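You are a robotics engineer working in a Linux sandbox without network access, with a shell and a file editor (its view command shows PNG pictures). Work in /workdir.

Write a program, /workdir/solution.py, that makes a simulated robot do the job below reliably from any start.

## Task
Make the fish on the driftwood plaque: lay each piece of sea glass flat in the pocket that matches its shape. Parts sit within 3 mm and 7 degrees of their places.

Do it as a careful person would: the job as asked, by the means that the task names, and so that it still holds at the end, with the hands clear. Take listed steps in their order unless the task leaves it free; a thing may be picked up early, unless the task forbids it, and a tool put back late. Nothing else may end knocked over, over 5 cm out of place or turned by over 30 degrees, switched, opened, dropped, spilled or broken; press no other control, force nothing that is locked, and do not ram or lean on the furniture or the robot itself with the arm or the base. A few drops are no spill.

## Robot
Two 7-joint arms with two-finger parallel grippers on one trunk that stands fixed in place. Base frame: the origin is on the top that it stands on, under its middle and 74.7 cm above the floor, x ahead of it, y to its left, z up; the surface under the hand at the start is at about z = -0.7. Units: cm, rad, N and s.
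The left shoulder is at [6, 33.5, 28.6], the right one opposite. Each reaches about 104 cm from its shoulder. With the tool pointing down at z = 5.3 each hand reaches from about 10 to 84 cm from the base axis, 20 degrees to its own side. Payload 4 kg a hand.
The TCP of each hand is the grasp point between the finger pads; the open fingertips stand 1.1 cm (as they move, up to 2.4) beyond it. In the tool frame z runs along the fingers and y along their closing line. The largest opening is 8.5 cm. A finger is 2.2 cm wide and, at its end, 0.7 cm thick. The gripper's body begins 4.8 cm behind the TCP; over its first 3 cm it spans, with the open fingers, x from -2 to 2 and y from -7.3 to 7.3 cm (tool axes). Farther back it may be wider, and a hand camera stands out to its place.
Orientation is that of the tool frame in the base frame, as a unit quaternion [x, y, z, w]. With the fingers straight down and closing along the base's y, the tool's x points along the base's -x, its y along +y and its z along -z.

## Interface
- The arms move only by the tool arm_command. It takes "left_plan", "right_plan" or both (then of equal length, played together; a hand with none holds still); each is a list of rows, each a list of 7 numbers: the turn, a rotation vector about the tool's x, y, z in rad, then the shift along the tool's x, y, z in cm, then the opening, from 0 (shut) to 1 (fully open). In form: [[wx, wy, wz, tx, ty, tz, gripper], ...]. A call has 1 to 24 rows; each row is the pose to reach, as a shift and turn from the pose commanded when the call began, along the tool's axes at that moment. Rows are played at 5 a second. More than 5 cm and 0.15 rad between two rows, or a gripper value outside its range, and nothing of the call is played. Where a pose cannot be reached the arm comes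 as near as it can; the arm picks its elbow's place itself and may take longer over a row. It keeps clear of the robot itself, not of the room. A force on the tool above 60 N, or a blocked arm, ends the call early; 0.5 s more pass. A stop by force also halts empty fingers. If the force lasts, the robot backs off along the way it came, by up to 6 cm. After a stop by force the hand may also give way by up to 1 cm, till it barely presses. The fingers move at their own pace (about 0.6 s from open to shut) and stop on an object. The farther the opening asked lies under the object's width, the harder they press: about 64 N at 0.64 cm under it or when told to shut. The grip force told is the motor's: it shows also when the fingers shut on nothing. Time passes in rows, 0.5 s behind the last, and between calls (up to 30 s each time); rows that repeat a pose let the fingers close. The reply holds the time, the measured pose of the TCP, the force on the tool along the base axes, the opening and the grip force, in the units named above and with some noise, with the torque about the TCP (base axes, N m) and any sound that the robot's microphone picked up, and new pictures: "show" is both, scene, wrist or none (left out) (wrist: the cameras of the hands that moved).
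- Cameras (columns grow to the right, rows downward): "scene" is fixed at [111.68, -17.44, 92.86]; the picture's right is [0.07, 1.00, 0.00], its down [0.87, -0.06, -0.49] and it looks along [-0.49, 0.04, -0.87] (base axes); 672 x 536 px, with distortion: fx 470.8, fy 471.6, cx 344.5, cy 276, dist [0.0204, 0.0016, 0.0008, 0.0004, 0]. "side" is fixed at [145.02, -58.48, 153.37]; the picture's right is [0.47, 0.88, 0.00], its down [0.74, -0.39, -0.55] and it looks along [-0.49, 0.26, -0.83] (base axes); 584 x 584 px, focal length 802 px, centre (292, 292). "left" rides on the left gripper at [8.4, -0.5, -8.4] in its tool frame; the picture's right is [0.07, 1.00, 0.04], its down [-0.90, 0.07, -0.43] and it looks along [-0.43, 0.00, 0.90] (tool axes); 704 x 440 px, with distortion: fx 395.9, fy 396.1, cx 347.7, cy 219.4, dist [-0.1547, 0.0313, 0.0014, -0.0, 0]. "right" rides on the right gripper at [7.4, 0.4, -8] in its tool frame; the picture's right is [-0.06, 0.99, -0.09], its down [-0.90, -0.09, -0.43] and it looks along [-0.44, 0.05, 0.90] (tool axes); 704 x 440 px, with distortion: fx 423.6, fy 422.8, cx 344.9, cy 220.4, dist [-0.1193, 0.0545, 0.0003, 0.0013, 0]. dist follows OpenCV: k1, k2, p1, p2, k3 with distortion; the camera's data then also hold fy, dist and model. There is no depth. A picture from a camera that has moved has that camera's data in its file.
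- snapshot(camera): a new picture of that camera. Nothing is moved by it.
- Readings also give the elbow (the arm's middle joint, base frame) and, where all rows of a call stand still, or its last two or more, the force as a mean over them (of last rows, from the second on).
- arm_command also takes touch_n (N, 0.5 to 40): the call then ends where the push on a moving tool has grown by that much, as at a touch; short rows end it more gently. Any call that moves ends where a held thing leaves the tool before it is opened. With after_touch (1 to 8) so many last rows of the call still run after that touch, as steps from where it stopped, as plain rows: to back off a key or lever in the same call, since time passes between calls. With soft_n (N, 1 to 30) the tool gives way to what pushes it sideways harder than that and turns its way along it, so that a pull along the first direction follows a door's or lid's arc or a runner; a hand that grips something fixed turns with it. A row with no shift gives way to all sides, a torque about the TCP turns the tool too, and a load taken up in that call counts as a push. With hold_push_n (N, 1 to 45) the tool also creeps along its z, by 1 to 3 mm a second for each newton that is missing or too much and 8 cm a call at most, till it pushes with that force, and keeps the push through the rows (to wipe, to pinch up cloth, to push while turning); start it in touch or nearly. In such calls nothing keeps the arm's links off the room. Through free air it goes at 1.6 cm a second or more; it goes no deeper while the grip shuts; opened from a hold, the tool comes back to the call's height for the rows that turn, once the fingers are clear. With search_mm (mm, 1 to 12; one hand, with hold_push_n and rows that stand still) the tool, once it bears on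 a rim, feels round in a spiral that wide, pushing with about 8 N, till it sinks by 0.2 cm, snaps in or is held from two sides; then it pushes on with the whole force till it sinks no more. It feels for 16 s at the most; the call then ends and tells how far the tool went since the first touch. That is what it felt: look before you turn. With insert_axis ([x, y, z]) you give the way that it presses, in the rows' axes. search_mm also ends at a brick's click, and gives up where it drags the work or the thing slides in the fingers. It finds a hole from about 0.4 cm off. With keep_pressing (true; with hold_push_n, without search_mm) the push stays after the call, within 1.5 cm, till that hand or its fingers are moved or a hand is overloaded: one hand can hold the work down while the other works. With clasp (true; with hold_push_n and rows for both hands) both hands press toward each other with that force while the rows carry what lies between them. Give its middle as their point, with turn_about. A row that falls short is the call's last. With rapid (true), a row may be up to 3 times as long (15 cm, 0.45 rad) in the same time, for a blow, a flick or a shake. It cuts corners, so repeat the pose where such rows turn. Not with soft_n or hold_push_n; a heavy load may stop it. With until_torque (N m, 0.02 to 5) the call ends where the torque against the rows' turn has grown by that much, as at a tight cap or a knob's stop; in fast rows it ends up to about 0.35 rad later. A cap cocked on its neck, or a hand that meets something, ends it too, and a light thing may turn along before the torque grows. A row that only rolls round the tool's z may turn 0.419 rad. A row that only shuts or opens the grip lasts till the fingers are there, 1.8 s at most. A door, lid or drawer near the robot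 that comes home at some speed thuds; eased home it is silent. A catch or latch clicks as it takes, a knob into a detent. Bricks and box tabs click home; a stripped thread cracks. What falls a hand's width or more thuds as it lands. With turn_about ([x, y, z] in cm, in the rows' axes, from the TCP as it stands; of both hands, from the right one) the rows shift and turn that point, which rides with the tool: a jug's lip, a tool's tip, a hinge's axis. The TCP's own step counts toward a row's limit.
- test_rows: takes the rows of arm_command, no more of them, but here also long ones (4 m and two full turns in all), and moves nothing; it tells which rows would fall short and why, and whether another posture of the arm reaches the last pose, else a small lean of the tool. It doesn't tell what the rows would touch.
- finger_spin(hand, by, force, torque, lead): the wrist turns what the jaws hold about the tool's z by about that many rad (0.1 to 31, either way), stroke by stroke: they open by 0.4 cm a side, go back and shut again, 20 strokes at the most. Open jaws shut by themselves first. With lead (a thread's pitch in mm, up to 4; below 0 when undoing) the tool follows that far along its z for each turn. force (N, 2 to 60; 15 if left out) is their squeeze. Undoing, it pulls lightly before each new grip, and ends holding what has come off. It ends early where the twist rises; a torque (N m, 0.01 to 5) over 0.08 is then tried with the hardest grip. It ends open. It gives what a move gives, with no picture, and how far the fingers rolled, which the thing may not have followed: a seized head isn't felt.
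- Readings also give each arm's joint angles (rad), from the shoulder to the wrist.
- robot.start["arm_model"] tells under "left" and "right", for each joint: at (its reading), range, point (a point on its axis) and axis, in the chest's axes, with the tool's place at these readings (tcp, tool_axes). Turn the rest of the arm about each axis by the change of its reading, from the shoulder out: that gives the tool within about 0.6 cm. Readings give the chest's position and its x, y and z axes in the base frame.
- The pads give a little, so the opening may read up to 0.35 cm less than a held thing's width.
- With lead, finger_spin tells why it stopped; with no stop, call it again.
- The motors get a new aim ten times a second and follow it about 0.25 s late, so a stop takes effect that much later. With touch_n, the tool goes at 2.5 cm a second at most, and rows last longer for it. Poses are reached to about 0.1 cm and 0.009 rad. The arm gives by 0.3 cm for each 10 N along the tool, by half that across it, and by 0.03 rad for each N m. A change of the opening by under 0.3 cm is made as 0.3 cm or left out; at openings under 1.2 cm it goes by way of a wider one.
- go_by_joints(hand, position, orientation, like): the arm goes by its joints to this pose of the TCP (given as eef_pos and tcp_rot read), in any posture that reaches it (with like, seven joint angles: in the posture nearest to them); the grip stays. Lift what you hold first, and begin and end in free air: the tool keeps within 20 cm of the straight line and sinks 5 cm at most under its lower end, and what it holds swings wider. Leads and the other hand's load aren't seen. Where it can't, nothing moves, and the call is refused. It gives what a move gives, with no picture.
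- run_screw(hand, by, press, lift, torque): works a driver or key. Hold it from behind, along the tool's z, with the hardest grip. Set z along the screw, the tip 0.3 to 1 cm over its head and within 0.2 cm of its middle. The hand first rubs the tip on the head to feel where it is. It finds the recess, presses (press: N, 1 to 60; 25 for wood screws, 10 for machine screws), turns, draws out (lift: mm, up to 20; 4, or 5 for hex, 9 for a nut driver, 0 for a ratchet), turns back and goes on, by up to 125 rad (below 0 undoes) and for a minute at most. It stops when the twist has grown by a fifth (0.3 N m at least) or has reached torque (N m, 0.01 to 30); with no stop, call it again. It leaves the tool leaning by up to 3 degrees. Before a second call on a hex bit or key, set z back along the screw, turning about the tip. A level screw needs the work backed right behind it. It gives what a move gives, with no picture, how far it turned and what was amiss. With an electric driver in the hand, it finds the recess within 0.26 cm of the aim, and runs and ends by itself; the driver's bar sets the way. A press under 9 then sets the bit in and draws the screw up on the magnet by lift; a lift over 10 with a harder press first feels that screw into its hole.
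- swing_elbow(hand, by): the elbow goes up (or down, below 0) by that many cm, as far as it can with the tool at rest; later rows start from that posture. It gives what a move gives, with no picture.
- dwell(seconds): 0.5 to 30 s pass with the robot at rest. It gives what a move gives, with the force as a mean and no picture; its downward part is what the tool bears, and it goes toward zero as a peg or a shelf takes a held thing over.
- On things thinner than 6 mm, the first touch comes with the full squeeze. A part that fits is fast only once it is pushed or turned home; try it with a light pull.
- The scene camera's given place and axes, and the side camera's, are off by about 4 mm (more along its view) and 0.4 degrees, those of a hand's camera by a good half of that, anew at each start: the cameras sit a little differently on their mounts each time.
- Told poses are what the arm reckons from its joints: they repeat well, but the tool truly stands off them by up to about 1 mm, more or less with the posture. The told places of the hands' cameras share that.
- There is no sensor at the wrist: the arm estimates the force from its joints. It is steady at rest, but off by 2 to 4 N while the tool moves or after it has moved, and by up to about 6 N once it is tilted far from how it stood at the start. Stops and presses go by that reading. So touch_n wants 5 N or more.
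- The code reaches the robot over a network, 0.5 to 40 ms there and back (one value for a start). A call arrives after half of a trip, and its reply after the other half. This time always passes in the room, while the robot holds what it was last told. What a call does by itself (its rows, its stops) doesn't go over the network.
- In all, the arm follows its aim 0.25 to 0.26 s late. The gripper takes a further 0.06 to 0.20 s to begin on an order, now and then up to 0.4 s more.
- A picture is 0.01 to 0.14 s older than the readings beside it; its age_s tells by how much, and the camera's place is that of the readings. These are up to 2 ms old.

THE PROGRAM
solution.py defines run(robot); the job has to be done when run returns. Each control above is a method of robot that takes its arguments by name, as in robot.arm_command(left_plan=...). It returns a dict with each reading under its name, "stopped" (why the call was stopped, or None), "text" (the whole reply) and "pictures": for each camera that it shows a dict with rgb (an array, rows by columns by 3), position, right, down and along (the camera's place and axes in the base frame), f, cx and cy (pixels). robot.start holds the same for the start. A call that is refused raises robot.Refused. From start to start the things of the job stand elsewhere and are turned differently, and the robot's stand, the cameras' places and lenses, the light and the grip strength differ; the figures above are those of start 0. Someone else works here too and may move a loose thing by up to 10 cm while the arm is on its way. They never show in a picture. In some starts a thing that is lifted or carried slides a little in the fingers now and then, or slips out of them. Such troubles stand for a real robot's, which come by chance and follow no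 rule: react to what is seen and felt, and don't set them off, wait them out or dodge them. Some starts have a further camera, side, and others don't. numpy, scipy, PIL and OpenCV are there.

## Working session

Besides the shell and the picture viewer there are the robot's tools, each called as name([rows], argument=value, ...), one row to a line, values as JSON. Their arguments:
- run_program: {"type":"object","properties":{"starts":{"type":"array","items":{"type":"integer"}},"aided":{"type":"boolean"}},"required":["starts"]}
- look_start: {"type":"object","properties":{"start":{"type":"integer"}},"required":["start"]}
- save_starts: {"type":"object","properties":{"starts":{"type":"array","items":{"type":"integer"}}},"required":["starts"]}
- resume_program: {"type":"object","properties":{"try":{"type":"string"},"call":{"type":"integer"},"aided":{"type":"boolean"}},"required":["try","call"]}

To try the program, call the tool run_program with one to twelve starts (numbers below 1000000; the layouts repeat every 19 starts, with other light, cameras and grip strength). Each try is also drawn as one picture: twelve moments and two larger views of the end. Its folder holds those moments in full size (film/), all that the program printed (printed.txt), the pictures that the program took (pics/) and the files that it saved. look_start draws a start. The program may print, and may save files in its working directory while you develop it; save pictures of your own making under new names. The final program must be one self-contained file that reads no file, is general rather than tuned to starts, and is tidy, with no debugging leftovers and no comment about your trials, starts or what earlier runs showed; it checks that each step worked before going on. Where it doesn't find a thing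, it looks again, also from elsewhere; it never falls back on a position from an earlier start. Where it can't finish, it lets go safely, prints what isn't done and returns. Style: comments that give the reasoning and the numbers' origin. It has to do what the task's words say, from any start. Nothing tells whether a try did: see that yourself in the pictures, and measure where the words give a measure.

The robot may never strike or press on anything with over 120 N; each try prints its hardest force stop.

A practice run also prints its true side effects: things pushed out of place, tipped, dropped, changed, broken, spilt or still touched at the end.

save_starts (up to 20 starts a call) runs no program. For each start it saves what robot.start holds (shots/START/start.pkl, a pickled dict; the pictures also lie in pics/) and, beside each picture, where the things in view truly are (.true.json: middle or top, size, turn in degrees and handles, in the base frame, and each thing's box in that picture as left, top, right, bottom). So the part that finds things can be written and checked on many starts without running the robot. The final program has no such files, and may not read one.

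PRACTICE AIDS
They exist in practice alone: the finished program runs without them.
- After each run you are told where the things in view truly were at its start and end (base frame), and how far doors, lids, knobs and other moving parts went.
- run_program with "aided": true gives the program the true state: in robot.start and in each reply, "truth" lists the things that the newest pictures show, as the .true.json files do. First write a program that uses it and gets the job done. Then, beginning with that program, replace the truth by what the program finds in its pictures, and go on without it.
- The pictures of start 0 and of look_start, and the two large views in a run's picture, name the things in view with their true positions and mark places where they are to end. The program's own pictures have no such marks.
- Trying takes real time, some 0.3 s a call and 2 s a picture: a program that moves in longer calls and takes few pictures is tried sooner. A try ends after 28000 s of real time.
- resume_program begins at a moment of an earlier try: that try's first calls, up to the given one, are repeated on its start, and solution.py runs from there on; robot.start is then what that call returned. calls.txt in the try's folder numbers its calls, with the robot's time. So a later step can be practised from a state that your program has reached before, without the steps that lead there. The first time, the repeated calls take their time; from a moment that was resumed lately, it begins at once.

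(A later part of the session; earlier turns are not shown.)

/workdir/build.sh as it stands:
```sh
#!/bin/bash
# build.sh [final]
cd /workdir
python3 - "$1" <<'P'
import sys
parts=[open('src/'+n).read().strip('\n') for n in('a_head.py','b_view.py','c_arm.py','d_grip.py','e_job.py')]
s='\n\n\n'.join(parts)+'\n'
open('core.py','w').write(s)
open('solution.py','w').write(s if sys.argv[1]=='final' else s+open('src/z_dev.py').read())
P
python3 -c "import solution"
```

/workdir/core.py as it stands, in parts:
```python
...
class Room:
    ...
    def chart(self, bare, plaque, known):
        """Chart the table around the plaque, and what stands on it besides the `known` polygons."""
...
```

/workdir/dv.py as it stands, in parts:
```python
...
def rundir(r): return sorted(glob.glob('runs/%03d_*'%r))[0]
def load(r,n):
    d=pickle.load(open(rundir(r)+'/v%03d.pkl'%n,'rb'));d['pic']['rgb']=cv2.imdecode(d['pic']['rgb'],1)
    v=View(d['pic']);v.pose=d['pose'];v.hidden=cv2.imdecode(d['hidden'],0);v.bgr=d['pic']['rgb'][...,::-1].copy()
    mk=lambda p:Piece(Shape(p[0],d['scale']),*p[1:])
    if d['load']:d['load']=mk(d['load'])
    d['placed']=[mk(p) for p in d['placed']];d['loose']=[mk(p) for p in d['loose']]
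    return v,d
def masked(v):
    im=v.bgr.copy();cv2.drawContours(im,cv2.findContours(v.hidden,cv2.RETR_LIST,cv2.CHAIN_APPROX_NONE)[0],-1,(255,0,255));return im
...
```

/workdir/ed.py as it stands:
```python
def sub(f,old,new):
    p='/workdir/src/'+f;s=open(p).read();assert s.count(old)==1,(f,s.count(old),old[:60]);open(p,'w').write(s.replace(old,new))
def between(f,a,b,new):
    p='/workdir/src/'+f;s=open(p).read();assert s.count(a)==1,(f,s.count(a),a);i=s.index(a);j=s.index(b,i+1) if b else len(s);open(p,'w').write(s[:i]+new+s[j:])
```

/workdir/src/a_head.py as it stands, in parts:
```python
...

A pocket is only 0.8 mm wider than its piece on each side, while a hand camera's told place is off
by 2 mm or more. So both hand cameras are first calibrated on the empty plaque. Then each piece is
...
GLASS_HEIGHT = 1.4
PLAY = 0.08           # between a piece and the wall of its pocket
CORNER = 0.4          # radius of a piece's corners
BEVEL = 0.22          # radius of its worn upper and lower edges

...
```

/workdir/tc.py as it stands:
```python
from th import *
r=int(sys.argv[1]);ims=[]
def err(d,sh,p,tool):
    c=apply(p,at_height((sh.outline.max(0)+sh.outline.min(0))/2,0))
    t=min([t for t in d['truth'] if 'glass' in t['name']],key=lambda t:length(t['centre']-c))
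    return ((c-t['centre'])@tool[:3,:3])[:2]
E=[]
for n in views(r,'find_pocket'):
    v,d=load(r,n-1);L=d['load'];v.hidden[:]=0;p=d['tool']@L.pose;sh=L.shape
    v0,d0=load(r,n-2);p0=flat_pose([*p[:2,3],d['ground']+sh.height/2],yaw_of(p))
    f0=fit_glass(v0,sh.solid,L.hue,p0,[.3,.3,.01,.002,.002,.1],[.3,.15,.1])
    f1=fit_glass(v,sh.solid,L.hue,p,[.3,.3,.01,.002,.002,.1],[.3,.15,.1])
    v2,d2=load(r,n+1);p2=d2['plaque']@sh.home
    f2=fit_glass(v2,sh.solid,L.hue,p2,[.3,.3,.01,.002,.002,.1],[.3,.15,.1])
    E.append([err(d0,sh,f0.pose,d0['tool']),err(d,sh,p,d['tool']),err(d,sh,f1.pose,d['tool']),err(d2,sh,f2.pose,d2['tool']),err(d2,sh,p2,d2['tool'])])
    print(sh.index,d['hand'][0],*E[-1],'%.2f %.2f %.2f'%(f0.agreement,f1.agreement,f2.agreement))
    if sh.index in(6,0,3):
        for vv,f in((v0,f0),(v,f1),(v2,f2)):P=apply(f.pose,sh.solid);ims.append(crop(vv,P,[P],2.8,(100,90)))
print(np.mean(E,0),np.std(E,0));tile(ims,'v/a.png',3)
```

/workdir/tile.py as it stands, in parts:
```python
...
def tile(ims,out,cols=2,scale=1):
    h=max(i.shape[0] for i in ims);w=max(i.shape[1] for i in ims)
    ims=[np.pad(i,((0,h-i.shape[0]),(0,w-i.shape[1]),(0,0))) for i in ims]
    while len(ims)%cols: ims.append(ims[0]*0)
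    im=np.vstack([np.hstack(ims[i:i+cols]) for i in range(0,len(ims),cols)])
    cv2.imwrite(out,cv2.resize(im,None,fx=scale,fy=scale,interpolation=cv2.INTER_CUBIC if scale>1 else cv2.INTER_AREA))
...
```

View /workdir/v/a.png

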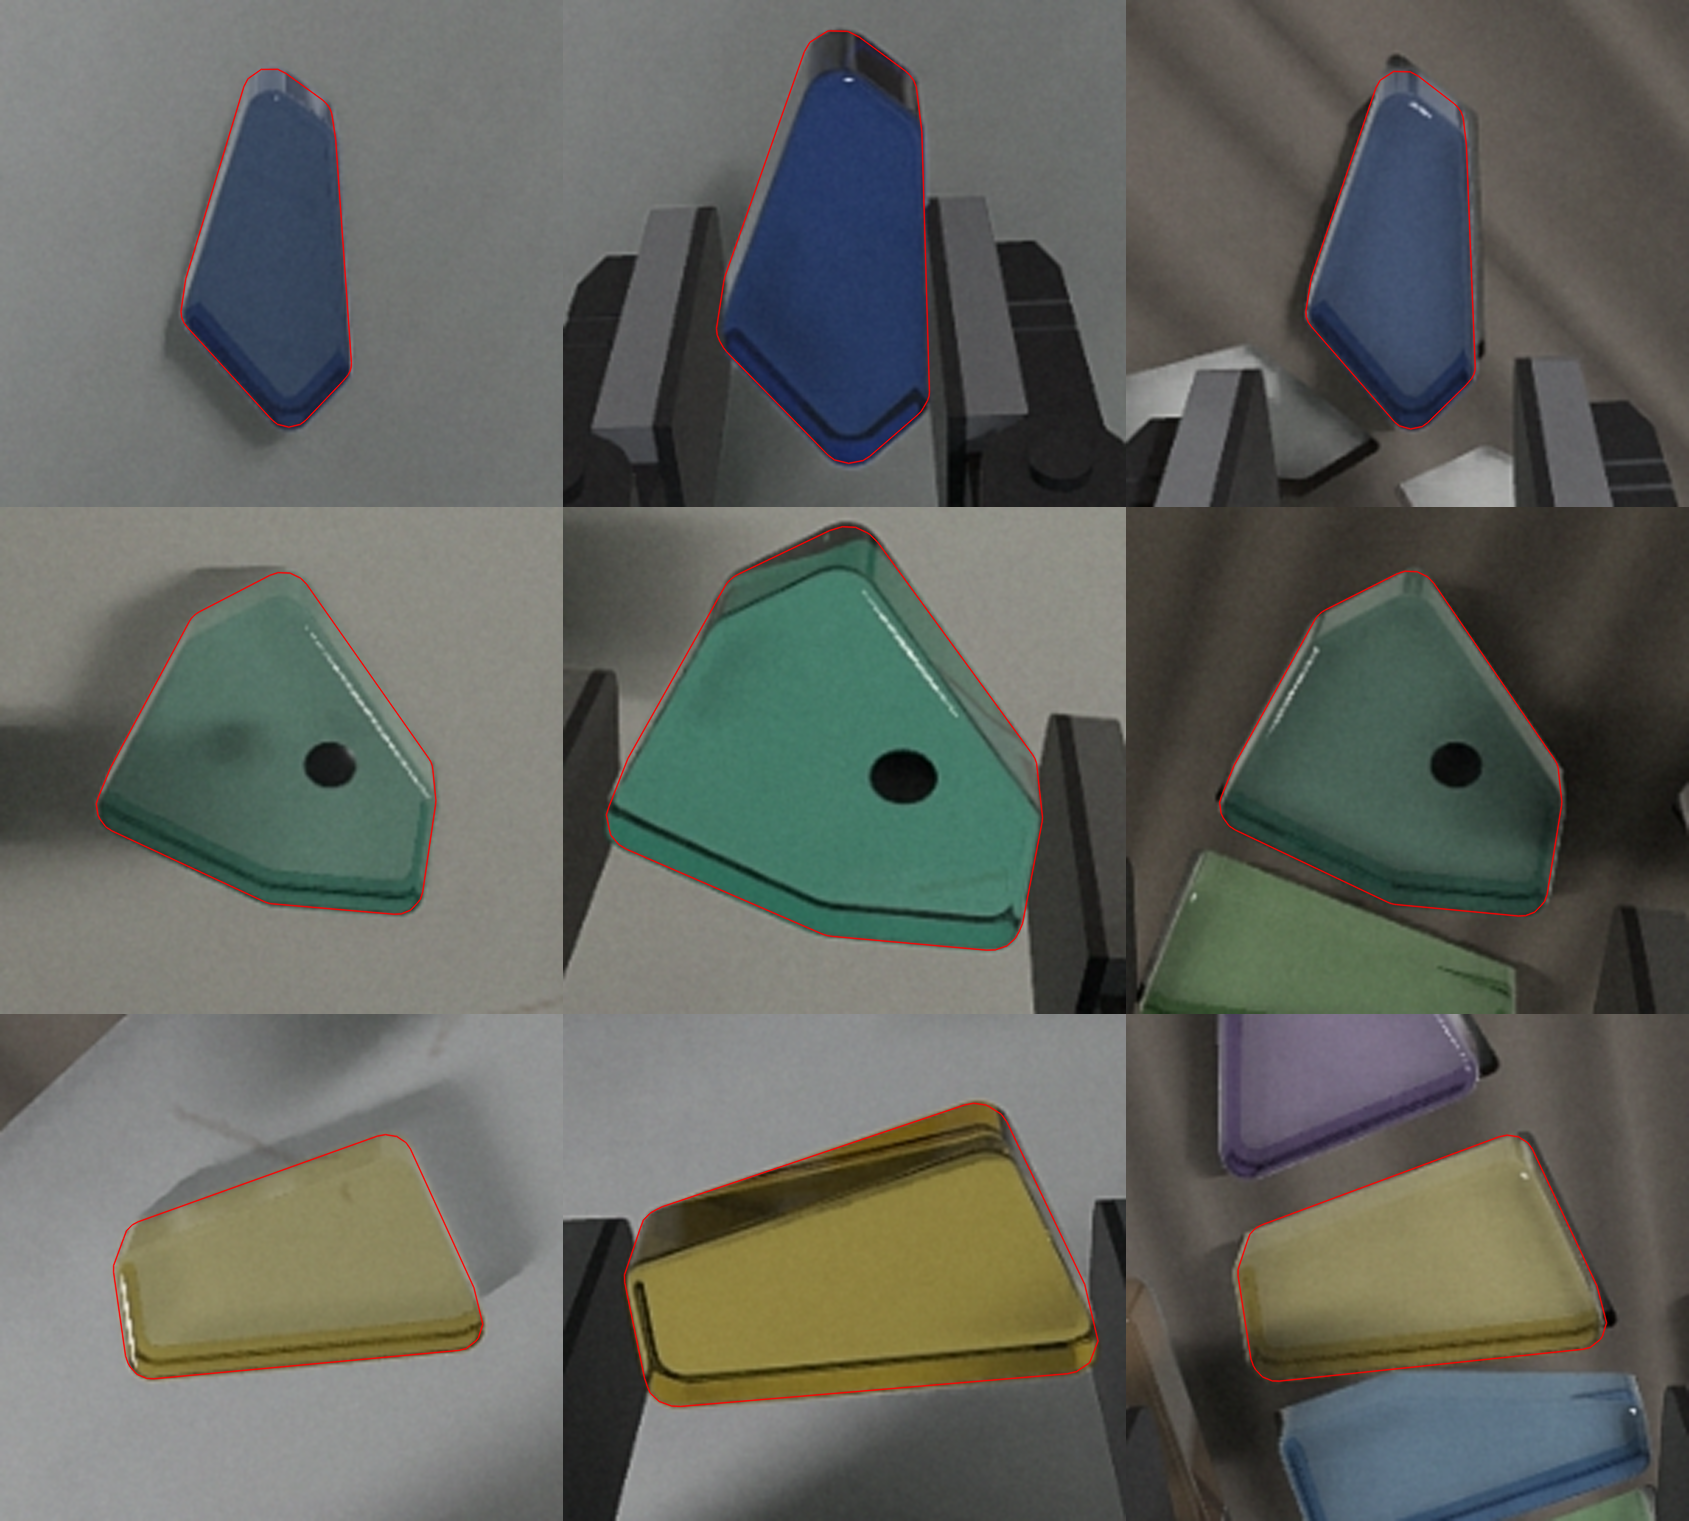

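```bash
cd /workdir && python3 - <<'E'
from ed import *
sub('a_head.py','BEVEL = 0.22 ','BEVEL = 0.11 ')
sub('a_head.py','PLAY = 0.08 ','PLAY = 0.11 ')
sub('a_head.py','CORNER = 0.4 ','CORNER = 0.37')
sub('a_head.py','only 0.8 mm wider','only 1 mm wider')
E
./build.sh; python3 tc.py 6 | tail -22; python3 - <<'E'
from dv import *
ims=[cv2.resize(cv2.imread(rundir(6)+'/chart.png'),(584,584),interpolation=cv2.INTER_NEAREST)]+[masked(load(6,n)[0]) for n in(6,10,4)]
tile(ims,'v/a.png',2)
E
```

```text
6 l [0.092 0.007] [0.07  0.032] [ 0.012 -0.028] [ 0.042 -0.029] [0.03 0.04] 0.89 0.85 0.94
8 l [0.041 0.023] [ 0.108 -0.12 ] [ 0.057 -0.047] [0.048 0.065] [0.12  0.022] 0.97 0.96 0.95
4 l [-0.043  0.053] [-0.054  0.091] [-0.082 -0.005] [ 0.042 -0.012] [0.061 0.097] 0.99 0.91 0.96
1 l [-0.046  0.039] [ 0.081 -0.048] [-0.018 -0.017] [-0.115 -0.025] [-0.111 -0.175] 1.00 0.97 0.97
9 r [-0.014  0.046] [-0.106 -0.007] [-0.129 -0.031] [ 0.039 -0.004] [ 0.104 -0.116] 1.00 0.94 0.78
2 r [-0.06  -0.007] [0.019 0.006] [-0.06  -0.012] [-0.042  0.073] [-0.073 -0.01 ] 1.00 0.98 0.70
5 r [-0.016  0.012] [-0.029  0.005] [-0.035  0.051] [-0.046  0.074] [-0.013 -0.059] 0.95 0.83 0.91
0 r [-0.031 -0.021] [-0.027  0.005] [-0.108  0.031] [-0.082  0.009] [-0.044 -0.048] 0.98 0.81 0.95
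7 l [-0.034 -0.069] [-0.106 -0.045] [-0.141 -0.053] [-0.029  0.006] [-0.088 -0.017] 0.97 0.97 0.80
3 l [-0.059 -0.064] [ 0.058 -0.031] [-0.077 -0.037] [-0.008  0.056] [-0.03   0.109] 1.00 0.94 0.97
[[-0.017  0.002]
 [ 0.001 -0.011]
 [-0.058 -0.015]
 [-0.015  0.021]
 [-0.004 -0.016]] [[0.046 0.041]
 [0.073 0.053]
 [0.06  0.031]
 [0.055 0.039]
 [0.076 0.084]]
```

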